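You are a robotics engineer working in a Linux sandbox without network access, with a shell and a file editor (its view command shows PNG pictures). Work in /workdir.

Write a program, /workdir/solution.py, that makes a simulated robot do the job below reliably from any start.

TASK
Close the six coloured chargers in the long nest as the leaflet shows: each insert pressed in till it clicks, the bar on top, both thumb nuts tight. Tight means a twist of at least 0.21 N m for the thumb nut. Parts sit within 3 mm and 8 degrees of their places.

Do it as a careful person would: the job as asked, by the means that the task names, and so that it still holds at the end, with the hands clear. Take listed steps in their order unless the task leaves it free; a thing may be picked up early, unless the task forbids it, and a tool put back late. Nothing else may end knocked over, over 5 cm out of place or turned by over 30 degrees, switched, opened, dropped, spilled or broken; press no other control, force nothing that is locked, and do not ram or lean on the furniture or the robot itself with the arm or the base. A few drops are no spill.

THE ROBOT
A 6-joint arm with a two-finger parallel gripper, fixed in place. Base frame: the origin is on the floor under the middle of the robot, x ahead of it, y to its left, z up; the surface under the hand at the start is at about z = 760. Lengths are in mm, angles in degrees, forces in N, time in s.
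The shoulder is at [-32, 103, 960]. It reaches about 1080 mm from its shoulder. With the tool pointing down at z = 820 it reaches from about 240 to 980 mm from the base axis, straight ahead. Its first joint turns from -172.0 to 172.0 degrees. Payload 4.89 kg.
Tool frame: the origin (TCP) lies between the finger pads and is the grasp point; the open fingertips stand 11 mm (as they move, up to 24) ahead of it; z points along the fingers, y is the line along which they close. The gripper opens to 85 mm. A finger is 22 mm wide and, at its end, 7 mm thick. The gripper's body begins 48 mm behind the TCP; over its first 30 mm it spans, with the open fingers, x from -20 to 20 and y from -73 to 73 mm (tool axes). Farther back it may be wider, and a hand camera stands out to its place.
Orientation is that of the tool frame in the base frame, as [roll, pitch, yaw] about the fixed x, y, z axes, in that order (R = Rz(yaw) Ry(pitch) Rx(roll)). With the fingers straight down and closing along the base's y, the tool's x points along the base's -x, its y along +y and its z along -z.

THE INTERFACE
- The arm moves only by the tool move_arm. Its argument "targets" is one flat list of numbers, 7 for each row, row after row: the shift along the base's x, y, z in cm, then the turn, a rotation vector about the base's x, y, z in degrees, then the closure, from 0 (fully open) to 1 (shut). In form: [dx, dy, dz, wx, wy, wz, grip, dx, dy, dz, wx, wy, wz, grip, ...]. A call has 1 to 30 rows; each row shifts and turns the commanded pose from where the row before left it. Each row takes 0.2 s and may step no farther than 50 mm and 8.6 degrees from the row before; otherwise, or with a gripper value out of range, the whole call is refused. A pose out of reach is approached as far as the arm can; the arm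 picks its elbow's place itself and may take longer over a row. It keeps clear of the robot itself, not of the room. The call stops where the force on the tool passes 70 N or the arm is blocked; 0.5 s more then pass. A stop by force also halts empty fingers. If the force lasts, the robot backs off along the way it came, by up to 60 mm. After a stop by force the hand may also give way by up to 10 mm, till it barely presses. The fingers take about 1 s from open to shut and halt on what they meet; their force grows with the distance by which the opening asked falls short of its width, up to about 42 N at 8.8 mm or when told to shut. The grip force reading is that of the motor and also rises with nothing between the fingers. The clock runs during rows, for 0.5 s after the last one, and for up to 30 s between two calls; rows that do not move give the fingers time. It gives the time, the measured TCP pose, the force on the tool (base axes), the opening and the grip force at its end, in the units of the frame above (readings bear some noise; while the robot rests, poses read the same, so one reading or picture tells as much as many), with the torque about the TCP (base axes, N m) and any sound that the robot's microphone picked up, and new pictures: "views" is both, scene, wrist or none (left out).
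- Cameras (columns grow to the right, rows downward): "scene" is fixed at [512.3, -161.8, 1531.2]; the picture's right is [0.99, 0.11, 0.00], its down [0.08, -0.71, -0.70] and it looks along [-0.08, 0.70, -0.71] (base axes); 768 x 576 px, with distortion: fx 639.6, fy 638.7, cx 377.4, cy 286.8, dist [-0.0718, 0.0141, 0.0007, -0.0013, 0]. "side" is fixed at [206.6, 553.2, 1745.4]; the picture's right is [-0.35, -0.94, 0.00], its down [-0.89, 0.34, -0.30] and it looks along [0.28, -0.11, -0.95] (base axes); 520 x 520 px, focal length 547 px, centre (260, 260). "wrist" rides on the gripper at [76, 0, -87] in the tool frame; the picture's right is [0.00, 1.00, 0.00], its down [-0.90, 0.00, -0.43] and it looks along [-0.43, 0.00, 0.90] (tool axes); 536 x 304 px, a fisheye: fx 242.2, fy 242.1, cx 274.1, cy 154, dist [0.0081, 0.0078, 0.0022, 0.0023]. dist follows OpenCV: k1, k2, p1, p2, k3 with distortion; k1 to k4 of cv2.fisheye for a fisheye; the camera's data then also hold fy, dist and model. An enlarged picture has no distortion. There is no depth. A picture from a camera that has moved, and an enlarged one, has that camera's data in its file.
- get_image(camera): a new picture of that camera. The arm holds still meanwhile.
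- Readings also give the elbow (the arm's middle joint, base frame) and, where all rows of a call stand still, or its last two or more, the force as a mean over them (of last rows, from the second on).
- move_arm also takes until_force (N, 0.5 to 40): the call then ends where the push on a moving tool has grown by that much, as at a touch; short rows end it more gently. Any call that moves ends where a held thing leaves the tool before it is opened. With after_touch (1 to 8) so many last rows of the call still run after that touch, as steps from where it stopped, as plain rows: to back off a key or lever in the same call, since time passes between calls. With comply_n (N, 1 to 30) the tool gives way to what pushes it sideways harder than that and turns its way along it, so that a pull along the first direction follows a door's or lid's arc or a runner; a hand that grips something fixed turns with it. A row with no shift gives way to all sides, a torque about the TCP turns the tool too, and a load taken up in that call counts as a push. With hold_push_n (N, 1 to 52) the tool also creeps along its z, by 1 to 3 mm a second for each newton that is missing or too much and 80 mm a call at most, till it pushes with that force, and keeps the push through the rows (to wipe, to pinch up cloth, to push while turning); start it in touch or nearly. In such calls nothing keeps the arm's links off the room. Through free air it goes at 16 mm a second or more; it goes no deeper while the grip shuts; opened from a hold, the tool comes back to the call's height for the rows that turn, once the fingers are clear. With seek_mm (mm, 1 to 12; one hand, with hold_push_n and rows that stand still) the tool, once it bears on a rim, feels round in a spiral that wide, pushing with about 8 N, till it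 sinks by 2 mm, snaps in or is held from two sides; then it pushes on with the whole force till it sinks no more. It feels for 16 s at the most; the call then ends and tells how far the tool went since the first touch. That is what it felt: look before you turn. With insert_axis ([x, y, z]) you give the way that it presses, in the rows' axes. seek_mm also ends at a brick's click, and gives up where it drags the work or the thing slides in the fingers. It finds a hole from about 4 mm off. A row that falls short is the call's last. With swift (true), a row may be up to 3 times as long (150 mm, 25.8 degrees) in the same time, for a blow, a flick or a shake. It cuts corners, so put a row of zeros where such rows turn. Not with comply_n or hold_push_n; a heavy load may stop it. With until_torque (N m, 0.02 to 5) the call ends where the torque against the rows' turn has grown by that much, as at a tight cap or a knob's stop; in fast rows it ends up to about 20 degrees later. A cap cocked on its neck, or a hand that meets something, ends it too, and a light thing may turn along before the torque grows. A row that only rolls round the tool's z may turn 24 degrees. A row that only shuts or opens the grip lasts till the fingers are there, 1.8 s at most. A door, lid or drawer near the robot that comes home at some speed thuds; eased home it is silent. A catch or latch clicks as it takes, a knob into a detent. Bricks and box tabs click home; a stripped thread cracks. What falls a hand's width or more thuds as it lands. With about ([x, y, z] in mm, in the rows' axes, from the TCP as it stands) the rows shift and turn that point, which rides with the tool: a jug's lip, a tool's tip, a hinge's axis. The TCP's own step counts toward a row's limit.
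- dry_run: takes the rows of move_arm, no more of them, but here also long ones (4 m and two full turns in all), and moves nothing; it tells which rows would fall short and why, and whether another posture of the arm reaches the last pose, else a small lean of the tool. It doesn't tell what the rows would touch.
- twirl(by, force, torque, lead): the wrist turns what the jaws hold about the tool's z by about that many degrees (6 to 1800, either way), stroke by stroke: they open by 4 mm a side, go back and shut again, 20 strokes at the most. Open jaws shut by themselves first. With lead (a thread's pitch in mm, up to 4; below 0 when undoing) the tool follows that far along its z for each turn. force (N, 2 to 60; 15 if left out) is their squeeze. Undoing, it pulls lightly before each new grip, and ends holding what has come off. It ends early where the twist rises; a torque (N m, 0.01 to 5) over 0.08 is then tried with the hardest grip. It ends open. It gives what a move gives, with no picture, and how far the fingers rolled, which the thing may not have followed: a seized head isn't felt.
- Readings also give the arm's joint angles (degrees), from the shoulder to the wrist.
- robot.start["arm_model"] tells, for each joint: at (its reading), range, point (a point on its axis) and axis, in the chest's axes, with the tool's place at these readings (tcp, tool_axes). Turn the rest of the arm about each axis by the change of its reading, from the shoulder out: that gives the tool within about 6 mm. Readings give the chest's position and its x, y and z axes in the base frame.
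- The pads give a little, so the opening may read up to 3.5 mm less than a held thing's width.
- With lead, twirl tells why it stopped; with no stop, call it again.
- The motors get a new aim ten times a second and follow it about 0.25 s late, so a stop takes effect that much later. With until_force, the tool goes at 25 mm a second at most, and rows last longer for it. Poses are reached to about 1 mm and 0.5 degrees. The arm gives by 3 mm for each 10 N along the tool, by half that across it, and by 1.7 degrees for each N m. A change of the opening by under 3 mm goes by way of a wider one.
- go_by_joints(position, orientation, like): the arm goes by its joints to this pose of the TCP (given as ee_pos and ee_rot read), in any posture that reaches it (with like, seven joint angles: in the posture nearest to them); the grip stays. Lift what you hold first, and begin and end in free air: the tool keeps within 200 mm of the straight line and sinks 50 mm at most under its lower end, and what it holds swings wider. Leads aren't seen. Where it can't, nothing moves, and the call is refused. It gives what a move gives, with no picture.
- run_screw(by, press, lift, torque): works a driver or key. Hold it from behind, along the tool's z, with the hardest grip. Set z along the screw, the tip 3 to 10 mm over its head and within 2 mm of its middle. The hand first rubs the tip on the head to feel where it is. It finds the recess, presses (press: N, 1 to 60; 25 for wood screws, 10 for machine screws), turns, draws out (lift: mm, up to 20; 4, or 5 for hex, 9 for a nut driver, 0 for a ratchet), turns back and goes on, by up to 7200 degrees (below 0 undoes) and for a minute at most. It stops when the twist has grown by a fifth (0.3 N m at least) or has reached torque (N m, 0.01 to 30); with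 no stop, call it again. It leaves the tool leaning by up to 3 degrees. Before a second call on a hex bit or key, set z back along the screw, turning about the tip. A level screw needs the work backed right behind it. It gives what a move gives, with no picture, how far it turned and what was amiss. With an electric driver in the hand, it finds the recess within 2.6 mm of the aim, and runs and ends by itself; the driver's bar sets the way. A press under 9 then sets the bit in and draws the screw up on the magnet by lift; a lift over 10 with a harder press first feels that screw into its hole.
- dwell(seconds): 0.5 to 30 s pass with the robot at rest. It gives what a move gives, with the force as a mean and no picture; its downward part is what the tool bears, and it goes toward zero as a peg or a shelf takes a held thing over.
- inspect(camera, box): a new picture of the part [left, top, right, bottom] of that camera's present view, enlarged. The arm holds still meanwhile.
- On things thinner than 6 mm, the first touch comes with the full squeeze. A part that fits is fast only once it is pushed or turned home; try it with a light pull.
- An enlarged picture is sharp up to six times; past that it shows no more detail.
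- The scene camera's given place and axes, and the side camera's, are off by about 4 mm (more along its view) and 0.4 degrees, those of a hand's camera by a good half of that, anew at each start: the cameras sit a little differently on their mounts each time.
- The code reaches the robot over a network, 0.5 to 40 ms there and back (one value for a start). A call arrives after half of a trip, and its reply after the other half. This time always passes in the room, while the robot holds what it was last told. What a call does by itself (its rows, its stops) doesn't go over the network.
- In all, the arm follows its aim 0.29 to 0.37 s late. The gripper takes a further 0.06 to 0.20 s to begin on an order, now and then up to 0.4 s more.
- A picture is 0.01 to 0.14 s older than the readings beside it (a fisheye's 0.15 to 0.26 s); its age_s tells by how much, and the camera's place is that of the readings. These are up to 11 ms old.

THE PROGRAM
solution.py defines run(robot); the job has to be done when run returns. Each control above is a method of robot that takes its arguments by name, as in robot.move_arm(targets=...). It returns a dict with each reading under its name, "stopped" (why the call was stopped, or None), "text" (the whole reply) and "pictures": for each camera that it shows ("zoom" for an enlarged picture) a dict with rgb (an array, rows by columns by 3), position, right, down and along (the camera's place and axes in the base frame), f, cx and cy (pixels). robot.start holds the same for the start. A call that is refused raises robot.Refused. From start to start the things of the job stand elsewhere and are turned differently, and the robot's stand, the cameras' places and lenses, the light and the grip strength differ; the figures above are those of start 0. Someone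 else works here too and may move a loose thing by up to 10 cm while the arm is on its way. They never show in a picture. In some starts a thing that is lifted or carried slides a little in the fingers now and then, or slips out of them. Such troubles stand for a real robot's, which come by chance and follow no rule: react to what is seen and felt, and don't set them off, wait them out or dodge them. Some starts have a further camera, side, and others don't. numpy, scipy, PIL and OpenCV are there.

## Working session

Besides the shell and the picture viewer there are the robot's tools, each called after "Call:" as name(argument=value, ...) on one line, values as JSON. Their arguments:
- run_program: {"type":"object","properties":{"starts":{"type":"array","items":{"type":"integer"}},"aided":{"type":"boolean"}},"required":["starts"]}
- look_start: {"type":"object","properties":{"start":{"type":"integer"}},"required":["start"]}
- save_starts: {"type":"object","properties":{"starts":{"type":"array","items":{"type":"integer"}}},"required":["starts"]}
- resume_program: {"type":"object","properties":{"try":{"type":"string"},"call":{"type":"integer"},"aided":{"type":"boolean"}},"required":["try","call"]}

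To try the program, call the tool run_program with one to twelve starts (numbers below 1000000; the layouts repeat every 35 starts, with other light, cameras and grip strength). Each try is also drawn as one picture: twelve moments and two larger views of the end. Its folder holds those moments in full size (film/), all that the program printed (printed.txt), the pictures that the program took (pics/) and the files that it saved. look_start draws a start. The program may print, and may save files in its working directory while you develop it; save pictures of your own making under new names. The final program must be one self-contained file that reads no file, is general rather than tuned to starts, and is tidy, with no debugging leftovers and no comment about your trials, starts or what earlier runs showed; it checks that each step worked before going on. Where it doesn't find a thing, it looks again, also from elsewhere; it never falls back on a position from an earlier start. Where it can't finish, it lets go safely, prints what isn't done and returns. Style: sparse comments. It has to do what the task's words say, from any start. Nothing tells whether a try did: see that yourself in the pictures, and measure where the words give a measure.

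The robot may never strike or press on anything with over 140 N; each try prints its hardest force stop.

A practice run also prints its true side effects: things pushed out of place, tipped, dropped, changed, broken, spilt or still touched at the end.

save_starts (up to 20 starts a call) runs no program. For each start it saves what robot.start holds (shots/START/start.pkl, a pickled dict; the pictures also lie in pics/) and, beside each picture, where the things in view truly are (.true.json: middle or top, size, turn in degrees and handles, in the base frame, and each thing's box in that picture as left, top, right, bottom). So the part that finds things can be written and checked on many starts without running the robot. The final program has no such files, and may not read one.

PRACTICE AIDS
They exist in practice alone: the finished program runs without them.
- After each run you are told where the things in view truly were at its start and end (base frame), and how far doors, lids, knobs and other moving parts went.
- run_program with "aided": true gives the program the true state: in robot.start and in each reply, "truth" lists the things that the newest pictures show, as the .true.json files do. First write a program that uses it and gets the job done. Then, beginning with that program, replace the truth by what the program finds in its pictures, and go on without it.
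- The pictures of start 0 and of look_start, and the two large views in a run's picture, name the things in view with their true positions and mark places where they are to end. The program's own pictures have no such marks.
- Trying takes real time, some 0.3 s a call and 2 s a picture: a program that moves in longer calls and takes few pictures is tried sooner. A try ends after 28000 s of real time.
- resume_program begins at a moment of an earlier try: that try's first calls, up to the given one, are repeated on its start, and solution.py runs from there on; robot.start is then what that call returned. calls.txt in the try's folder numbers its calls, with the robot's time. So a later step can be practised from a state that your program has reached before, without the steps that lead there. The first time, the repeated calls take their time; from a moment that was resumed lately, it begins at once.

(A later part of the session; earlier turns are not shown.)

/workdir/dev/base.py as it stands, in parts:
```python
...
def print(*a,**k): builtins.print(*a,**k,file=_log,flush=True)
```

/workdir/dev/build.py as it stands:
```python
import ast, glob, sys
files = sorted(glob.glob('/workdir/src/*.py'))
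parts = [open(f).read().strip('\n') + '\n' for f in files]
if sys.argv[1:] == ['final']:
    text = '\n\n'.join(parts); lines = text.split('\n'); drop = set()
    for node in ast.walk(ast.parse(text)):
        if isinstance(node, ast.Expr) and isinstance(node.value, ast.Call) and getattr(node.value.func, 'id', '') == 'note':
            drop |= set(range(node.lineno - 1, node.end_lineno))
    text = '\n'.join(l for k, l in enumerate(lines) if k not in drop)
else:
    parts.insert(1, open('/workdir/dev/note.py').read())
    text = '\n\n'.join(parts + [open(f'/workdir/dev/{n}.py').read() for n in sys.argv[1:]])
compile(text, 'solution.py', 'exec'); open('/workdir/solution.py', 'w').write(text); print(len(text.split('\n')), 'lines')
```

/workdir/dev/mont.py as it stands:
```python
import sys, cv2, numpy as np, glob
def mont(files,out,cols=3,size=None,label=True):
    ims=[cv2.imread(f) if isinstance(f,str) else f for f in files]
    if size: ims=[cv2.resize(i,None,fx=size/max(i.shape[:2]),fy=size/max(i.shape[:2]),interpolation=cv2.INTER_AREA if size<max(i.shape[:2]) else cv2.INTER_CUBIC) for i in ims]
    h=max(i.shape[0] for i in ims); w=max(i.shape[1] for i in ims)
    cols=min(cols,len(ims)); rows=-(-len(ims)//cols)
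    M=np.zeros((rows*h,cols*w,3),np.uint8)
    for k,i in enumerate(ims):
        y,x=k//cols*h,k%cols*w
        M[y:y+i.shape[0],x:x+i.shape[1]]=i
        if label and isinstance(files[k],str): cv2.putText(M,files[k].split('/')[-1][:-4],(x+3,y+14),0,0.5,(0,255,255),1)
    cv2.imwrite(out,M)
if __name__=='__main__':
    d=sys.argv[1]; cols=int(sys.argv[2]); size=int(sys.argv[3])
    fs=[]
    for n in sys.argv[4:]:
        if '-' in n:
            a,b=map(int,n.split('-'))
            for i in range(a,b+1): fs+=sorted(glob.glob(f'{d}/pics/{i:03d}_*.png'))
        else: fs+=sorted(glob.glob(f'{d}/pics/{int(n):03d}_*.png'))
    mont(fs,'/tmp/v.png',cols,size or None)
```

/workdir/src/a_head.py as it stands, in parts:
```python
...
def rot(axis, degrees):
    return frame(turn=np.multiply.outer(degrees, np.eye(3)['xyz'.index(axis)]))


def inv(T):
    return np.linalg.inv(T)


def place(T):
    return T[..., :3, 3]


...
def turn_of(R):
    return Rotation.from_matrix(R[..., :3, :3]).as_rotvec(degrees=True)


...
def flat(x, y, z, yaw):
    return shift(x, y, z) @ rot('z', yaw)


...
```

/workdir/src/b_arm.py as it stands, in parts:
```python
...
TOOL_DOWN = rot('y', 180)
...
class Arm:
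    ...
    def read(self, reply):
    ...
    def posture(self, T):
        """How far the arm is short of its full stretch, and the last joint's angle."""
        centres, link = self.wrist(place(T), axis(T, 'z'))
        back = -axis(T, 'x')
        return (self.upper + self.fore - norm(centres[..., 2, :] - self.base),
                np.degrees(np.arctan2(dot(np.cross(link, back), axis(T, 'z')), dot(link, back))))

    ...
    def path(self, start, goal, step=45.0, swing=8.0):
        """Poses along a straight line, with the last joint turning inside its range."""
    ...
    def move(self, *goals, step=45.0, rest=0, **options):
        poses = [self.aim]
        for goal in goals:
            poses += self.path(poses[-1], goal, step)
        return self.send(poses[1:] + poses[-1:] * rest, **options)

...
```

```bash
cd /workdir && d=runs/016_start0; sed -n 17,36p $d/log.txt | cut -c1-230; echo ...; grep -n -B14 -A3 -m1 'TROUBLE stopped' $d/log.txt | cut -c1-230; grep -B8 'met something' $d/log.txt | cut -c1-230;  python3 -c "
import sys; sys.path.insert(0,'dev')
from mont import mont; import glob
mont(sorted(glob.glob('$d/dbg/*last*'))+['$d/film.png'][:0],'/tmp/v.png',4,400)"
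```

```text
      . t=72.8 [590.6, 427.6, 930.5] [173.3, 6.5, 119.7] err [ 1.22  0.4  -0.58] F [0.6, -0.5, 1.2] w 85.1  
t=73 cpu=33 [004] study yellow casing 0.91 [612.95 418.23 792.8 ] 0.29
t=73 cpu=33  direct yellow casing 3 1 15.09 0.29 0.0 51.3
      . t=79.9 [613.7, 415.1, 857.3] [179.8, -0.1, -45.2] err [ 0.89 -3.26 -0.73] F [-0.7, -0.4, -0.6] w 51.4  
      . t=80.8 [613.6, 415.0, 857.4] [179.8, -0.1, -45.2] err [ 0.79 -3.36 -0.63] F [1.2, -0.7, 0.3] w 51.4  
t=81 cpu=34 [005] last look 0.79 [-0.12  0.02  0.16]
      . t=82.2 [612.8, 417.3, 858.6] [179.8, -0.1, -45.2] err [ 0.43 -2.56  0.18] F [0.2, 0.7, -0.8] w 51.4  
      . t=83.6 [612.8, 418.6, 858.1] [179.8, -0.1, -45.2] err [ 0.47 -1.79 -0.11] F [-0.3, 0.1, -0.4] w 51.4  
      . t=85.9 [612.2, 416.7, 830.4] [179.8, -0.1, -45.2] err [-0.51 -1.67  0.22] F [0.3, 0.0, 0.4] w 51.4  
      . t=87.4 [612.2, 416.7, 830.5] [179.8, -0.1, -45.2] err [-0.51 -1.67  0.32] F [-0.1, -0.2, 0.7] w 36.5  
      . t=88.7 [612.2, 416.7, 830.5] [179.8, -0.1, -45.2] err [-0.51 -1.67  0.32] F [-0.6, -0.3, 0.6] w 51.5  
t=89 cpu=34  TROUBLE the yellow casing was not gripped
      . t=89.8 [613.6, 416.2, 860.0] [179.8, -0.1, -45.2] err [ 0.89 -2.17 -0.18] F [0.4, 0.0, 0.6] w 51.5  
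      . t=91.0 [613.1, 416.7, 950.9] [-180.0, -0.2, -45.2] err [ 0.39 -1.67  1.09] F [0.1, -0.5, 0.9] w 51.5  
      . t=95.3 [265.6, 585.7, 1080.6] [179.8, -12.0, -21.8] err [ 1.26 -2.13  0.99] F [0.2, -0.1, -0.4] w 85.5  
      . t=97.9 [429.1, 728.3, 1079.5] [179.7, -11.7, 6.0] err [-1.43 -2.71 -0.11] F [1.2, 0.3, -0.3] w 85.5  
      . t=100.6 [579.2, 593.1, 1080.4] [180.0, -11.9, -8.8] err [-0.08 -3.65  0.79] F [-0.3, -0.8, -0.2] w 85.5  
      . t=103.2 [732.6, 457.1, 1077.2] [179.6, -11.9, -22.7] err [ 1.19 -4.41 -2.41] F [0.9, -0.7, 0.1] w 85.5  
      . t=106.1 [564.6, 297.5, 1079.6] [179.7, -11.9, -31.5] err [-0.95 -1.92 -0.01] F [-0.7, -0.2, 0.6] w 85.5  
      . t=108.8 [409.3, 427.0, 1079.3] [179.7, -11.8, -12.4] err [-0.9  -3.53 -0.31] F [0.0, -0.3, 0.1] w 85.5  
...
122-      . t=472.1 [651.5, 429.4, 834.3] [179.6, -0.1, -138.8] err [40.24 11.99  1.2 ] F [-0.4, 0.8, 0.4] w 32.7  
123-t=472 cpu=393  TROUBLE the yellow casing was not gripped
124-      . t=473.3 [652.2, 429.5, 863.9] [179.6, 0.0, -138.8] err [40.97 12.06  0.8 ] F [0.5, 0.4, 0.0] w 32.7  
125-      . t=474.4 [651.3, 429.5, 950.3] [179.6, 0.0, -138.8] err [40.07 12.06  0.49] F [-0.4, 0.2, -1.0] w 32.7  
126-      . t=478.8 [377.0, 633.0, 1081.3] [-179.8, -11.7, -115.4] err [40.03 13.5   2.16] F [-0.2, 0.0, 0.3] w 84.6  
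127-      . t=483.8 [559.6, 702.8, 1080.7] [-179.7, -11.7, 122.2] err [40.21 10.81  1.56] F [-0.8, 0.0, 0.1] w 84.6  
128-      . t=486.5 [698.5, 547.1, 1081.0] [-179.6, -11.9, 107.7] err [43.   10.45  1.86] F [0.5, -0.1, 0.3] w 84.6  
129-      . t=489.5 [832.3, 394.0, 1079.6] [179.8, -12.0, 93.8] err [41.55  9.28  0.46] F [0.5, 0.2, -0.1] w 84.6  
130-      . t=492.6 [653.1, 226.0, 1080.2] [-179.7, -11.8, 84.8] err [40.53 11.52  1.06] F [-0.6, -0.1, -0.5] w 84.6  
131-      . t=495.3 [522.0, 376.1, 1080.2] [-179.9, -12.0, 104.1] err [39.5  10.43  1.06] F [0.4, -0.7, 0.4] w 84.6  
132-      . t=498.1 [306.3, 325.9, 1079.9] [-179.6, -12.0, 115.6] err [39.64 12.25  0.76] F [0.1, 0.7, 0.0] w 84.6  
133-      . t=501.1 [192.7, 607.6, 1080.2] [-179.6, -11.7, 145.1] err [40.29 12.63  1.06] F [-0.7, 0.4, 0.4] w 84.6  
134-      . t=504.1 [364.6, 793.6, 1081.1] [-179.8, -12.0, 137.1] err [39.88 13.95  1.96] F [-0.8, 0.5, -0.7] w 84.6  
135-      . t=508.7 [824.1, 270.3, 1082.3] [180.0, -11.3, 85.0] err [-16.72  76.63   3.16] F [-1.4, 0.0, 0.2] w 84.6 stopped in row 19: the force on the tool passed its limit at 70 N (the readings are from after the stop); the  
136:t=509 cpu=395  TROUBLE stopped in row 19: the force on the tool passed its limit at 70 N (the readings are from after the stop); the commanded pose is now the measured one
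137-      . t=509.9 [823.0, 270.6, 1111.2] [-179.4, -11.5, 85.0] err [-1.1  0.3 -1.1] F [0.0, -0.6, 0.4] w 84.6  
138-      . t=510.8 [823.2, 270.3, 1112.0] [-179.4, -11.5, 85.0] err [-0.9  0.  -0.3] F [0.6, -0.2, 0.1] w 84.6  
139-      . t=514.9 [351.8, 523.2, 1076.1] [-179.7, -12.5, 128.2] err [ 0.25 -0.41 -3.04] F [0.6, -0.2, -0.1] w 84.6  
      . t=368.4 [515.9, 568.5, 855.3] [-178.7, -29.8, -48.9] err [43.41 10.4  -1.04] F [0.6, -0.3, 0.6] w 50.9  
t=368 cpu=283 [016] last look 0.84 [0.04 0.06 0.01]
      . t=369.9 [514.3, 567.3, 855.7] [-178.7, -29.8, -48.9] err [43.31 10.7  -1.17] F [0.1, -0.8, -0.9] w 50.9  
      . t=371.2 [512.5, 565.2, 856.6] [-178.7, -29.8, -48.9] err [43.01 10.1  -0.6 ] F [0.1, 0.1, 0.0] w 50.9  
      . t=372.6 [511.3, 563.0, 856.7] [-178.7, -29.8, -48.9] err [43.31  9.4  -0.37] F [-0.2, 0.0, -0.1] w 50.9  
      . t=373.9 [510.8, 561.3, 856.5] [-178.7, -29.8, -48.9] err [44.31  9.2  -0.4 ] F [-0.6, 0.1, 0.9] w 50.9  
      . t=375.2 [509.5, 560.0, 856.4] [-178.7, -29.8, -48.9] err [44.51  9.4  -0.42] F [-0.1, -0.1, 0.6] w 50.9  
      . t=376.8 [511.6, 563.4, 844.8] [-178.9, -29.8, -48.8] err [39.11  5.28 16.45] F [0.4, 0.7, 1.2] w 50.9 stopped in row 5: the force on the tool changed by as much as was asked; the commanded pose now lies on the ro 
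t=377 cpu=283  TROUBLE the fingers met something above the blue casing
```

View /workdir/runs/016_start0/film.png

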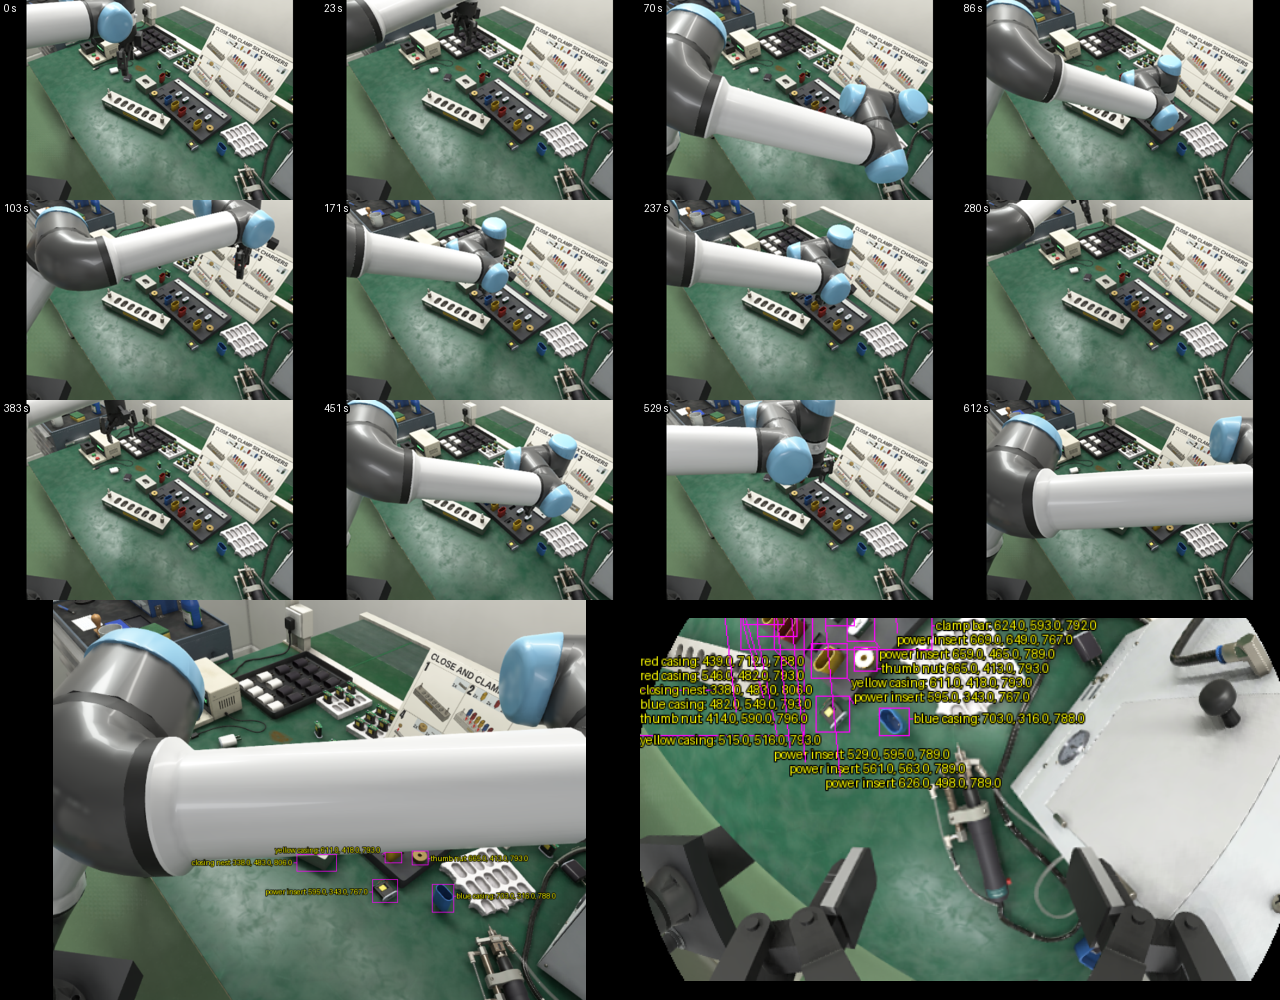

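```bash
cd /workdir && d=runs/016_start0; cut -c1-120 $d/log.txt | sed -n 1,90p | sed 's/F \[.*//' ; grep -m1 survey $d/log.txt | sed 's/array//g; s/  */ /g'; head -c 1500 $d/calls.txt
```

```text
      . t=0.0 [343.4, 433.6, 1076.6] [180.0, 0.0, 180.0] err None 
      . t=3.4 [576.8, 505.4, 1145.1] [-179.9, -22.9, 170.9] err [1.16 0.84 0.14] 
t=3 cpu=2 [001] fixtures 0.43 0.93
      . t=8.1 [440.0, 471.5, 976.3] [-167.4, 11.7, 93.4] err [-0.27 -0.27  0.88] 
      . t=11.4 [352.9, 337.0, 928.7] [176.3, -37.7, 72.7] err [ 0.07 -0.97  0.57] 
      . t=16.9 [289.0, 472.0, 975.3] [165.9, 11.0, -147.7] err [ 1.51 -1.49  0.31] 
      . t=20.1 [347.8, 617.4, 930.7] [-168.3, -35.7, -142.4] err [ 0.47 -0.72  1.03] 
t=20 cpu=3 [002] nest [337.93 482.54 800.81] 0.96 [0.0, 1.0] [-1.51 -0.7   1.97]
      . t=22.9 [363.8, 606.7, 1080.1] [-180.0, -11.9, -141.6] err [ 2.69 -1.08  0.25] 
      . t=27.0 [523.5, 694.3, 1079.8] [-179.9, -11.7, 125.8] err [ 1.68 -1.52 -0.05] 
      . t=29.6 [656.3, 537.5, 1079.3] [-180.0, -12.1, 111.4] err [-0.39 -1.72 -0.55] 
      . t=32.4 [792.6, 383.8, 1083.2] [180.0, -11.9, 97.3] err [ 1.95 -2.19  3.35] 
      . t=35.3 [614.4, 217.2, 1080.2] [180.0, -11.8, 88.8] err [ 3.18 -0.    0.35] 
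      . t=38.0 [485.2, 370.5, 1079.9] [-179.9, -11.7, 108.0] err [2.73 0.71 0.05] 
t=38 cpu=33 [003] survey [('insert', 0.88, array([-24.,  -0.,   1.])), ('yellow casing', 0.88, array([115., -66.,   5.])
      . t=69.7 [648.9, 296.2, 911.4] [-158.5, -16.0, 79.2] err [ 1.27 -1.8   2.02] 
      . t=72.8 [590.6, 427.6, 930.5] [173.3, 6.5, 119.7] err [ 1.22  0.4  -0.58] 
t=73 cpu=33 [004] study yellow casing 0.91 [612.95 418.23 792.8 ] 0.29
t=73 cpu=33  direct yellow casing 3 1 15.09 0.29 0.0 51.3
      . t=79.9 [613.7, 415.1, 857.3] [179.8, -0.1, -45.2] err [ 0.89 -3.26 -0.73] 
      . t=80.8 [613.6, 415.0, 857.4] [179.8, -0.1, -45.2] err [ 0.79 -3.36 -0.63] 
t=81 cpu=34 [005] last look 0.79 [-0.12  0.02  0.16]
      . t=82.2 [612.8, 417.3, 858.6] [179.8, -0.1, -45.2] err [ 0.43 -2.56  0.18] 
      . t=83.6 [612.8, 418.6, 858.1] [179.8, -0.1, -45.2] err [ 0.47 -1.79 -0.11] 
      . t=85.9 [612.2, 416.7, 830.4] [179.8, -0.1, -45.2] err [-0.51 -1.67  0.22] 
      . t=87.4 [612.2, 416.7, 830.5] [179.8, -0.1, -45.2] err [-0.51 -1.67  0.32] 
      . t=88.7 [612.2, 416.7, 830.5] [179.8, -0.1, -45.2] err [-0.51 -1.67  0.32] 
t=89 cpu=34  TROUBLE the yellow casing was not gripped
      . t=89.8 [613.6, 416.2, 860.0] [179.8, -0.1, -45.2] err [ 0.89 -2.17 -0.18] 
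      . t=91.0 [613.1, 416.7, 950.9] [-180.0, -0.2, -45.2] err [ 0.39 -1.67  1.09] 
      . t=95.3 [265.6, 585.7, 1080.6] [179.8, -12.0, -21.8] err [ 1.26 -2.13  0.99] 
      . t=97.9 [429.1, 728.3, 1079.5] [179.7, -11.7, 6.0] err [-1.43 -2.71 -0.11] 
      . t=100.6 [579.2, 593.1, 1080.4] [180.0, -11.9, -8.8] err [-0.08 -3.65  0.79] 
      . t=103.2 [732.6, 457.1, 1077.2] [179.6, -11.9, -22.7] err [ 1.19 -4.41 -2.41] 
      . t=106.1 [564.6, 297.5, 1079.6] [179.7, -11.9, -31.5] err [-0.95 -1.92 -0.01] 
      . t=108.8 [409.3, 427.0, 1079.3] [179.7, -11.8, -12.4] err [-0.9  -3.53 -0.31] 
t=109 cpu=62 [006] survey [('yellow casing', 0.88, array([115., -68.,   5.])), ('insert', 0.87, array([-24.,   0.,   1.]
      . t=138.8 [624.7, 394.9, 931.3] [-176.9, 7.3, -37.8] err [ 1.42 -3.07 -0.14] 
      . t=141.9 [492.2, 458.1, 906.2] [161.2, -19.1, 1.8] err [ 0.86 -4.44  0.47] 
t=142 cpu=62 [007] study yellow casing 0.92 [611.53 417.04 793.17] 0.41
      . t=170.5 [488.3, 516.4, 931.3] [-170.2, 5.8, -24.9] err [ 0.66 -3.03  0.43] 
      . t=173.8 [365.9, 571.6, 915.2] [156.2, -12.4, 17.9] err [ 1.29 -3.08  0.4 ] 
t=174 cpu=88 [008] study blue casing 0.83 [482.61 548.17 793.3 ] 0.68
      . t=191.9 [709.9, 344.1, 924.8] [167.0, 4.2, 8.8] err [-1.72 -3.94  0.51] 
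      . t=194.9 [577.3, 284.0, 901.6] [-161.2, -19.0, -9.4] err [-0.35 -1.48  1.14] 
t=195 cpu=103 [009] study blue casing 0.85 [703.1  315.52 787.86] 0.15
      . t=215.8 [522.5, 485.8, 930.8] [-172.0, 6.3, -28.5] err [ 0.97 -3.88  0.09] 
      . t=219.0 [397.4, 542.4, 912.1] [157.1, -13.9, 14.2] err [ 1.28 -4.45 -0.03] 
t=219 cpu=121 [010] study yellow casing 0.92 [514.96 515.88 793.31] 0.34
      . t=236.8 [557.9, 457.9, 932.1] [-174.1, 6.6, -31.5] err [ 1.5  -2.37  0.71] 
      . t=240.0 [426.5, 513.0, 910.7] [158.6, -16.1, 10.2] err [-0.36 -4.85  1.06] 
t=240 cpu=136 [011] study red casing 0.91 [547.82 482.99 793.17] 0.76
t=240 cpu=136  direct red casing 6 1 15.23 0.76 0.0 51.3
      . t=243.9 [547.2, 479.6, 859.9] [-179.8, -0.6, -45.0] err [-0.14 -3.6   1.51] 
t=244 cpu=136 [012] last look 0.5 [0.   0.01 0.  ]
      . t=245.3 [547.5, 480.6, 858.7] [-179.8, -0.6, -45.0] err [ 0.08 -4.1   1.06] 
      . t=246.7 [547.7, 481.7, 858.5] [-179.8, -0.6, -45.0] err [ 0.35 -4.3   1.01] 
      . t=248.0 [546.8, 483.1, 857.4] [-179.8, -0.6, -45.0] err [-0.38 -3.65 -0.04] 
      . t=250.1 [548.0, 479.5, 830.4] [-179.8, -0.6, -45.0] err [ 0.58 -3.76  0.  ] 
      . t=251.6 [548.3, 479.7, 830.7] [-179.7, -0.6, -45.0] err [ 0.88 -3.56  0.3 ] 
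      . t=252.9 [548.1, 479.5, 830.4] [-179.7, -0.6, -45.0] err [ 0.68 -3.76  0.  ] 
t=253 cpu=136  TROUBLE the red casing was not gripped
      . t=254.1 [547.7, 479.5, 860.2] [-179.7, -0.6, -45.1] err [ 0.35 -3.7  -0.2 ] 
      . t=255.2 [545.9, 480.6, 949.1] [-179.9, -0.8, -45.0] err [-1.45 -2.6  -0.71] 
      . t=259.0 [264.7, 583.0, 1078.6] [180.0, -11.6, -21.9] err [ 0.25 -4.89 -0.79] 
      . t=261.7 [429.7, 726.7, 1078.6] [180.0, -11.8, 6.1] err [-1.01 -4.31 -0.79] 
      . t=264.3 [579.9, 593.4, 1078.6] [179.7, -11.8, -8.6] err [ 0.5  -3.29 -0.79] 
      . t=267.0 [732.1, 457.6, 1079.1] [180.0, -11.8, -22.7] err [ 0.62 -3.8  -0.29] 
      . t=269.9 [565.3, 294.0, 1080.5] [-180.0, -11.8, -31.5] err [-0.26 -5.37  1.11] 
      . t=272.6 [411.0, 426.8, 1080.3] [179.7, -11.8, -12.6] err [ 0.73 -3.73  0.91] 
      . t=274.6 [225.5, 371.1, 1079.1] [-180.0, -12.0, -4.1] err [42.73  8.43 -0.29] 
      . t=277.5 [97.7, 607.2, 1077.3] [-179.9, -11.8, 25.0] err [42.2  10.17 -2.09] 
      . t=280.4 [270.7, 802.0, 1077.2] [-179.8, -11.8, 17.3] err [41.62  7.14 -2.19] 
      . t=285.6 [843.9, 292.4, 1078.6] [-179.8, -11.9, -40.3] err [42.15 10.05 -0.79] 
      . t=288.5 [662.1, 124.6, 1076.8] [-179.8, -11.8, -54.6] err [41.81  8.92 -2.59] 
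      . t=291.6 [389.7, 247.0, 1078.9] [-179.7, -11.6, -36.8] err [42.51  9.83 -0.49] 
t=292 cpu=202 [013] survey [('insert', 0.9, array([-24.,  -0.,   1.])), ('yellow casing', 0.88, array([115., -68.,   6.]
      . t=324.8 [667.0, 406.8, 929.7] [-178.0, 7.4, -41.3] err [43.9   8.74 -2.04] 
      . t=327.9 [534.1, 473.9, 905.9] [161.4, -19.9, -1.8] err [42.73 11.08 -0.22] 
t=328 cpu=202 [014] study yellow casing 0.89 [611.03 417.43 793.21] 0.27
      . t=360.6 [530.5, 530.5, 929.6] [-171.3, 6.3, -28.4] err [42.76 10.88 -0.92] 
      . t=364.1 [407.7, 584.5, 915.2] [156.5, -13.8, 14.4] err [42.95  9.59  0.73] 
t=364 cpu=282 [015] study blue casing 0.84 [482.1  548.34 793.12] 0.08
t=364 cpu=282  direct blue casing 5 1 45.5 30.0 0.0 51.3
      . t=368.4 [515.9, 568.5, 855.3] [-178.7, -29.8, -48.9] err [43.41 10.4  -1.04] 
t=368 cpu=283 [016] last look 0.84 [0.04 0.06 0.01]
      . t=369.9 [514.3, 567.3, 855.7] [-178.7, -29.8, -48.9] err [43.31 10.7  -1.17] 
      . t=371.2 [512.5, 565.2, 856.6] [-178.7, -29.8, -48.9] err [43.01 10.1  -0.6 ] 
      . t=372.6 [511.3, 563.0, 856.7] [-178.7, -29.8, -48.9] err [43.31  9.4  -0.37] 
      . t=373.9 [510.8, 561.3, 856.5] [-178.7, -29.8, -48.9] err [44.31  9.2  -0.4 ] 
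t=38 cpu=33 [003] survey [('insert', 0.88, ([-24., -0., 1.])), ('yellow casing', 0.88, ([115., -66., 5.])), ('insert', 0.86, ([-70., 0., 1.])), ('blue casing', 0.83, ([-69., -66., 6.])), ('yellow casing', 0.8, ([-23., -66., 6.])), ('insert', 0.78, ([114., 1., 1.])), ('blue casing', 0.74, ([251., -75., 1.])), ('insert', 0.73, ([69., 0., 1.])), ('thumb nut', 0.71, ([156., -33., 5.])), ('red casing', 0.67, ([ 23., -66., 6.])), ('red casing', 0.63, ([-216., 20., 1.])), ('insert', 0.52, ([ -8., 137., -20.])), ('insert', 0.48, ([ 156., -132., -21.])), ('thumb nut', 0.43, ([-147., -85., 7.])), ('insert', 0.38, ([-241., 81., -10.])), ('insert', 0.38, ([-55., 195., -10.])), ('insert', 0.35, ([ -62., -196., 21.])), ('insert', 0.35, ([-210., -239., 20.])), ('insert', 0.3, ([ -31., -183., 20.])), ('insert', 0.29, ([313., 7., -10.])), ('insert', 0.29, ([-78., 198., -10.])), ('insert', 0.28, ([245., 64., -10.])), ('insert', 0.28, ([-275., 236., -21.])), ('insert', 0.27, ([-334., 96., -9.])), ('insert', 0.26, ([323., 193., -20.])), ('insert', 0.26, ([325., 51., -9.])), ('insert', 0.25, ([ 359., -108., -10.])), ('insert', 0.25, ([ 429., -150., -9.])), ('insert', 0.25, ([-272., -244., 20.])), ('insert', 0.25, ([-182., -228., 21.])), ('insert', 0.25, ([-116., -204., 21.])), ('bar', 0.97, ([-0., 66., 3.]))]
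1 3.4 s move_arm
2 3.4 s inspect
3 8.1 s move_arm
4 8.1 s inspect
5 11.4 s move_arm
6 11.4 s inspect
7 16.9 s move_arm
8 16.9 s inspect
9 20.1 s move_arm
10 20.1 s inspect
11 22.9 s move_arm
12 22.9 s inspect
13 27.0 s move_arm
14 27.0 s inspect
15 29.6 s move_arm
16 29.7 s inspect
17 32.4 s move_arm
18 32.4 s inspect
19 35.3 s move_arm
20 35.3 s inspect
21 38.0 s move_arm
22 38.0 s inspect
23 69.7 s move_arm
24 69.7 s inspect
25 72.8 s move_arm
26 72.8 s inspect
27 79.9 s move_arm
28 80.8 s move_arm
29 80.8 s inspect
30 82.2 s move_arm
31 83.6 s move_arm
32 85.9 s move_arm
33 87.4 s move_arm
34 88.7 s move_arm
35 89.8 s move_arm
36 91.0 s move_arm
37 95.3 s move_arm
38 95.3 s inspect
39 97.9 s move_arm
40 98.0 s inspect
41 100.6 s move_arm
42 100.6 s inspect
43 103.2 s move_arm
44 103.3 s inspect
45 106.1 s move_arm
46 106.2 s inspect
47 108.8 s move_arm
48 108.8 s inspect
49 138.8 s move_arm
50 138.8 s inspect
51 141.9 s move_arm
52 142.0 s inspect
53 170.5 s move_arm
54 170.6 s inspect
55 173.8 s move_arm
56 173.9 s inspect
57 191.9 s move_arm
58 191.9 s inspect
59 194.9 s move_arm
60 195.0 s inspect
61 215.8 s move_arm
62 215.8 s inspect
63 219.0 s move_arm
64 219.1 s inspect
65 236.8 s move_arm
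66 236.8 s inspect
67 240.0 s move_arm
68 240.0 s inspect
69 243.9 s move_arm
70 243.9 s inspect
71 245.3 s move_arm
72 246.7 s move_arm
73 248.0 s move_arm
74 250.1 s move_arm
75 251.6 s move_arm
76 252.9 s move_arm
77 254.1 s move_arm
78 255.2 s move_arm
79 259.0 s move_arm
80 2
```

```bash
cd /workdir && cat > dev/e11.py <<'E'
def run(robot):
    a=Arm(robot); P=lambda *x: print(*x,file=_log,flush=True)
    for k in range(4):
        r=robot.move_arm(targets=[0.0049,0.049,0,0,0,0.0049,0]*30); P('tiny',r['ee_pos'],r['ee_rot'])
    a.read(r); a.aim=a.pose.copy()
    for k in range(4):
        a.move(flat(450,500,950,20+k)@TOOL_DOWN,rest=2); a.move(flat(600,400,950,-100)@TOOL_DOWN@rot('y',25),rest=2)
    a.move(flat(411,427,1080,-12)@rot('y',-12)@rot('x',180))
    T=flat(183,362,1080,-4)@rot('y',-12)@rot('x',180); P(a.posture(T))
    rows=[]; aim=a.aim
    for Q in a.path(a.aim,T): rows+=[*(place(Q)-place(aim))/10,*turn_of(Q@inv(aim)),0]; aim=Q
    rows=[float(v) for v in rows]
    P(robot.dry_run(targets=rows)['text']); r=robot.move_arm(targets=rows); P(r['text']); a.read(r); a.aim=a.pose.copy()
    a.move(flat(650,400,1100,40)@TOOL_DOWN)
    for d in (880,890,895,900,905,910):
        T=flat(60+d*np.cos(.75),d*np.sin(.75),870,40)@TOOL_DOWN
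        rows=[]; aim=a.aim
        for Q in a.path(a.aim,T): rows+=[*(place(Q)-place(aim))/10,*turn_of(Q@inv(aim)),0]; aim=Q
        P(d,a.posture(T),robot.dry_run(targets=[float(v) for v in rows])['text'][:400])
E
python3 dev/build.py e11
```

```text
1542 lines
```

Call:
run_program(starts=[0], aided=true)

```text
start 0: the program ran to its end; ended at 75 s after 23 calls; force stops 0; side effects: none; picture: runs/017_start0/film.png
truly, at the start (base frame, mm): closing nest middle [338.0, 483.0, 806.0], turned -26.0 degrees; blue casing middle [703.0, 316.0, 788.0], turned 126.0 degrees; red casing middle [439.0, 712.0, 788.0], turned -119.0 degrees; yellow casing middle [515.0, 516.0, 793.0], turned 45.0 degrees; yellow casing middle [612.0, 419.0, 793.0], turned 45.0 degrees; blue casing middle [482.0, 549.0, 793.0], turned 45.0 degrees; red casing middle [547.0, 484.0, 793.0], turned 45.0 degrees; clamp bar middle [624.0, 593.0, 792.0], turned -45.0 degrees; power insert middle [669.0, 649.0, 767.0], turned 144.0 degrees; power insert middle [529.0, 595.0, 789.0], turned 45.0 degrees; power insert middle [561.0, 563.0, 789.0], turned 45.0 degrees; power insert middle [595.0, 343.0, 767.0], turned 38.0 degrees; power insert middle [626.0, 498.0, 789.0], turned 45.0 degrees; power insert middle [659.0, 465.0, 789.0], turned 45.0 degrees; thumb nut middle [414.0, 590.0, 796.0], turned 100.0 degrees; thumb nut middle [665.0, 413.0, 793.0], turned -45.0 degrees
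truly, at the end (base frame, mm): closing nest middle [338.0, 483.0, 806.0], turned -26.0 degrees; blue casing middle [703.0, 316.0, 788.0], turned 126.0 degrees; red casing middle [439.0, 712.0, 788.0], turned -119.0 degrees; yellow casing middle [515.0, 516.0, 793.0], turned 45.0 degrees; yellow casing middle [612.0, 419.0, 793.0], turned 45.0 degrees; blue casing middle [482.0, 549.0, 793.0], turned 45.0 degrees; red casing middle [547.0, 484.0, 793.0], turned 45.0 degrees; clamp bar middle [624.0, 593.0, 792.0], turned -45.0 degrees; power insert middle [669.0, 649.0, 767.0], turned 144.0 degrees; power insert middle [529.0, 595.0, 789.0], turned 45.0 degrees; power insert middle [561.0, 563.0, 789.0], turned 45.0 degrees; power insert middle [595.0, 343.0, 767.0], turned 38.0 degrees; power insert middle [626.0, 498.0, 789.0], turned 45.0 degrees; power insert middle [659.0, 465.0, 789.0], turned 45.0 degrees; thumb nut middle [414.0, 590.0, 796.0], turned 100.0 degrees; thumb nut middle [665.0, 413.0, 793.0], turned -45.0 degrees
```

```bash
cd /workdir && d=$(ls -d runs/* | tail -1); echo $d; cut -c1-700 $d/log.txt
```

```text
runs/017_start0
      . t=0.0 [343.4, 433.6, 1076.6] [180.0, 0.0, 180.0] err None F [0.1, -0.8, -0.4] w 85.1  
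tiny [343.2, 449.4, 1076.8] [180.0, 0.0, 180.0]
tiny [343.4, 462.8, 1077.2] [180.0, 0.0, 180.0]
tiny [343.7, 478.2, 1076.7] [180.0, 0.0, 180.0]
tiny [343.2, 492.9, 1076.7] [180.0, 0.0, 180.0]
      . t=26.9 [343.2, 492.9, 1076.7] [180.0, 0.0, 180.0] err [-0.2 59.3  0.1] F [-0.5, 0.7, 0.1] w 85.1  
      . t=28.9 [449.8, 500.4, 950.2] [179.8, 0.1, -160.1] err [-0.2  0.4  0.2] F [-0.1, -0.6, -0.3] w 85.1  
      . t=33.2 [600.9, 401.5, 948.3] [-179.9, -25.1, 79.9] err [ 0.9  1.5 -1.7] F [0.2, 0.5, -0.4] w 85.1  
      . t=37.6 [449.9, 501.5, 949.9] [-179.9, -0.2, -158.9] err [-0.1  1.5 -0.1] F [-0.1, 0.0, 0.7] w 85.1  
      . t=41.9 [600.9, 400.8, 949.7] [179.8, -25.0, 80.2] err [ 0.9  0.8 -0.3] F [0.1, 0.0, 0.1] w 85.1  
      . t=46.3 [450.5, 500.2, 951.0] [-179.8, -0.1, -158.0] err [0.5 0.2 1. ] F [0.9, -0.1, 0.4] w 85.1  
      . t=50.6 [600.0, 401.8, 949.4] [-179.9, -25.0, 80.1] err [ 0.   1.8 -0.6] F [0.0, 0.1, 0.4] w 85.1  
      . t=55.0 [450.7, 500.2, 950.8] [-179.9, 0.0, -157.1] err [0.7 0.2 0.8] F [0.4, -0.5, 0.1] w 85.1  
      . t=59.3 [600.0, 401.7, 950.1] [-179.9, -24.9, 80.2] err [0.  1.7 0.1] F [0.5, -0.2, 0.7] w 85.1  
      . t=66.0 [438.8, 425.9, 1061.1] [-170.7, -5.8, -51.6] err [ 0.8   2.76 -0.33] F [-0.5, 0.3, 0.3] w 85.1  
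      . t=67.8 [411.4, 429.6, 1079.5] [179.9, -12.0, -11.9] err [ 0.4  2.6 -0.5] F [0.4, -0.8, 0.5] w 85.1  
(390.7938407916484, -118.87151964313499)
would fall short: row 6 (row 6: the arm would meet the robot's body; short by 34.0 mm and 2.0 degrees; no clear posture reaches the last pose from here; it does with the tool turned by [15.0, -1.0, 3.0] degrees about the base axes)
time: 69.7
ee_pos: [217.9, 373.2, 1079.8]
ee_rot: [-179.8, -12.1, -6.3]
contact_force: [-0.4, -0.3, 1.1]
moment: [-0.02, 0.02, -0.01]
width: 85.1
finger_force: 0.1
joint angles: [54.2, -15.9, 0.0, 115.2, 105.4, 100.4, -120.1]
elbow: [-11.6, -90.0, 1368.2]
out of reach, approached as far as the arm can: row 6 (row 6: the arm would meet the robot's body; short by 36.0 mm and 2.0 degrees)
joints allow a turn about the tool's z of: [290.0, -50.0]
chest position: [0.0, -0.0, 960.2]
chest axes: [[1.0, 0.0, 0.0], [0.0, 1.0, 0.0], [0.0, 0.0, 1.0]]
      . t=69.7 [217.9, 373.2, 1079.8] [-179.8, -12.1, -6.3] err [-193.1  -53.8   -0.2] F [-0.4, -0.3, 1.1] w 85.1  
      . t=74.5 [650.2, 400.1, 1100.4] [179.7, 0.1, -139.8] err [0.2 0.1 0.4] F [0.2, 0.1, 0.0] w 85.1  
880 (32.471146622890046, -5.787384087494037) every row is in reach
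890 (22.543245931152796, -5.6882051149784125) every row is in reach
895 (17.578497245396647, -5.63945634195714) every row is in reach
900 (12.613231345266058, -5.591255398144994) every row is in reach
905 (7.647459106178189, -5.543593065850477) every row is in reach
910 (2.6811911087779663, -5.496460333794733) every row is in reach
```

```bash
cd /workdir && ls && wc -l src/* && cat src/a_head.py src/b_arm.py
```

```text
dev
pics
runs
shots
solution.py
src
start0
   89 src/a_head.py
  122 src/b_arm.py
  291 src/c_view.py
  195 src/d_fit.py
  102 src/e_find.py
   77 src/f_space.py
  143 src/g_grasp.py
  137 src/h_cell.py
  326 src/i_job.py
 1482 total
"""Close six chargers in the long nest: casings, inserts, clamp bar, thumb nuts."""
import cv2
import numpy as np
from scipy import ndimage
from scipy.spatial.transform import Rotation

BENCH = 760.0
UP = np.array([0.0, 0.0, 1.0])


class Trouble(Exception):
    """A step did not work."""


def unit(v):
    v = np.asarray(v, float)
    return v / (np.linalg.norm(v, axis=-1, keepdims=True) + 1e-12)


def norm(v):
    return np.linalg.norm(v, axis=-1)


def dot(a, b):
    return np.sum(a * b, axis=-1)


def frame(at=(0, 0, 0), turn=(0, 0, 0)):
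    """Poses from places and rotation vectors in degrees."""
    at, turn = np.broadcast_arrays(np.asarray(at, float), np.asarray(turn, float))
    T = np.zeros(at.shape[:-1] + (4, 4))
    T[..., :3, :3] = Rotation.from_rotvec(np.radians(turn.reshape(-1, 3))).as_matrix().reshape(T[..., :3, :3].shape)
    T[..., :3, 3] = at
    T[..., 3, 3] = 1
    return T


def shift(x=0.0, y=0.0, z=0.0):
    return frame(np.stack(np.broadcast_arrays(x, y, z), -1))


def rot(axis, degrees):
    return frame(turn=np.multiply.outer(degrees, np.eye(3)['xyz'.index(axis)]))


def inv(T):
    return np.linalg.inv(T)


def place(T):
    return T[..., :3, 3]


def axis(T, name):
    return T[..., :3, 'xyz'.index(name)]


def apply(T, points):
    return points @ np.swapaxes(T[..., :3, :3], -1, -2) + (place(T)[..., None, :] if np.ndim(points) > 1 else place(T))


def turn_of(R):
    return Rotation.from_matrix(R[..., :3, :3]).as_rotvec(degrees=True)


def angle(a, b):
    return np.degrees(np.arccos(np.clip(dot(unit(a), unit(b)), -1, 1)))


def heading(v):
    return np.degrees(np.arctan2(v[..., 1], v[..., 0]))


def raised(T, height):
    return shift(z=height) @ T


def about(point, turn):
    return frame(point, turn) @ frame(-np.asarray(point, float))


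def flat(x, y, z, yaw):
    return shift(x, y, z) @ rot('z', yaw)


def grid(*ranges):
    return np.stack(np.meshgrid(*ranges, indexing='ij'), -1).reshape(-1, len(ranges)).astype(float)


# ---------------------------------------------------------------- arm

TOOL_DOWN = rot('y', 180)
MAX_OPENING = 85.0


def tip_ahead(opening):
    """How far the fingertips stand ahead of the TCP."""
    return np.sqrt(57.5 ** 2 - (opening / 2 - 5.5) ** 2) - 33.0


class Arm:
    def __init__(self, robot):
        self.robot = robot
        self.closure = 0.0
        self.sounds = []
        self.read(robot.start)
        self.aim = self.pose.copy()
        model = robot.start['arm_model']
        points = np.array(model['point']) + robot.start['chest position']
        side = unit(model['axis'][1])
        in_plane = points - np.outer(points @ side, side)
        self.base = points[0]
        self.upper, self.fore = norm(in_plane[3] - in_plane[1]), norm(in_plane[4] - in_plane[3])
        self.offset = (points[5] - points[0]) @ side
        self.knuckle = abs((points[6] - points[5]) @ unit(model['axis'][5]))
        self.hand = norm(np.cross(np.array(model['tcp']) - model['point'][5], unit(model['axis'][5])))

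    def read(self, reply):
        note(reply=reply, aim=getattr(self, 'aim', None))
        self.pose = frame(reply['ee_pos'])
        self.pose[:3, :3] = Rotation.from_euler('xyz', reply['ee_rot'], degrees=True).as_matrix()
        self.opening = reply['width']
        if reply.get('heard'):
            self.sounds.append(str(reply['heard']))
        return reply

    def wrist(self, at, along):
        """The centres of the three wrist joints, from the tool inwards, and the second one's axis."""
        centre = at - self.hand * along
        out = centre - self.base
        bearing = np.arctan2(out[..., 1], out[..., 0]) - np.arcsin(self.offset / np.maximum(norm(out[..., :2]), 140))
        side = np.stack([-np.sin(bearing), np.cos(bearing), 0 * bearing], -1)
        link = unit(np.cross(along, side))
        return np.stack([centre, centre - self.knuckle * link, centre - self.knuckle * link - self.offset * side], -2), link

    def posture(self, T):
        """How far the arm is short of its full stretch, and the last joint's angle."""
        centres, link = self.wrist(place(T), axis(T, 'z'))
        back = -axis(T, 'x')
        return (self.upper + self.fore - norm(centres[..., 2, :] - self.base),
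                np.degrees(np.arctan2(dot(np.cross(link, back), axis(T, 'z')), dot(link, back))))

    def reaches(self, T, margin=3.0):
        slack, roll = self.posture(T)
        return (slack > margin) & (slack < 620) & (np.abs(roll) < 168)

    def eased(self, T):
        """The pose, leaned towards the base as far as it takes to reach it."""
        across = unit(np.cross(place(T) - self.base, UP))
        poses = frame(place(T), np.outer(np.arange(0, 45, 0.25), across)) @ frame(-place(T)) @ T
        return poses[np.argmax(self.posture(poses)[0] > 3)]

    def pose_at(self, at, along, roll):
        link = self.wrist(at, along)[1]
        roll = np.radians(roll)[..., None]
        x = -(np.cos(roll) * link + np.sin(roll) * np.cross(along, link))
        T = frame(at)
        T[..., :3, :3] = np.stack(np.broadcast_arrays(x, np.cross(along, x), along), -1)
        return T

    def path(self, start, goal, step=45.0, swing=8.0):
        """Poses along a straight line, with the last joint turning inside its range."""
        rolls = self.posture(np.stack([start, goal]))[1]
        count = max(1, int(np.ceil(norm(place(goal) - place(start)) / step)))
        while True:
            s = np.linspace(0, 1, count + 1)[:, None]
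            poses = self.pose_at(place(start) * (1 - s) + place(goal) * s,
                                 unit(axis(start, 'z') * (1 - s) + axis(goal, 'z') * s),
                                 rolls[0] + (rolls[1] - rolls[0]) * s[:, 0])
            if norm(turn_of(poses[1:] @ inv(poses[:-1]))).max() <= swing:
                return list(poses[1:])
            count += 1

    def send(self, poses, **options):
        """Runs through the poses; returns why it stopped, if it did."""
        for first in range(0, len(poses), 30):
            rows = []
            for T in poses[first:first + 30]:
                rows += [*(place(T) - place(self.aim)) / 10, *turn_of(T @ inv(self.aim)), self.closure]
                self.aim = T
            stopped = self.read(self.robot.move_arm(targets=[float(v) for v in rows], **options))['stopped']
            if stopped:
                self.aim = self.pose.copy()
                return stopped
        return None

    def move(self, *goals, step=45.0, rest=0, **options):
        poses = [self.aim]
        for goal in goals:
            poses += self.path(poses[-1], goal, step)
        return self.send(poses[1:] + poses[-1:] * rest, **options)

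    def settle(self, goal, within=0.45):
        """Takes out what the joints' friction leaves of a move."""
        for _ in range(5):
            error = place(goal) - place(self.pose)
            if norm(error[:2]) < within:
                break
            aim = frame(np.clip(0.5 * error, -1.5, 1.5)) @ self.aim
            self.send([frame(6 * UP + 3 * unit(np.cross(UP, place(aim) - self.base))) @ aim, aim, aim])

    def feel(self, goal, force, step=3.0):
        """Moves slowly until a touch; returns whether there was one."""
        return bool(self.move(goal, step=step, until_force=force))

    def ask(self, opening):
        self.closure = float(np.clip(1 - opening / MAX_OPENING, 0, 1))

    def grip(self, opening):
        self.ask(opening)
        self.send([self.aim])
```

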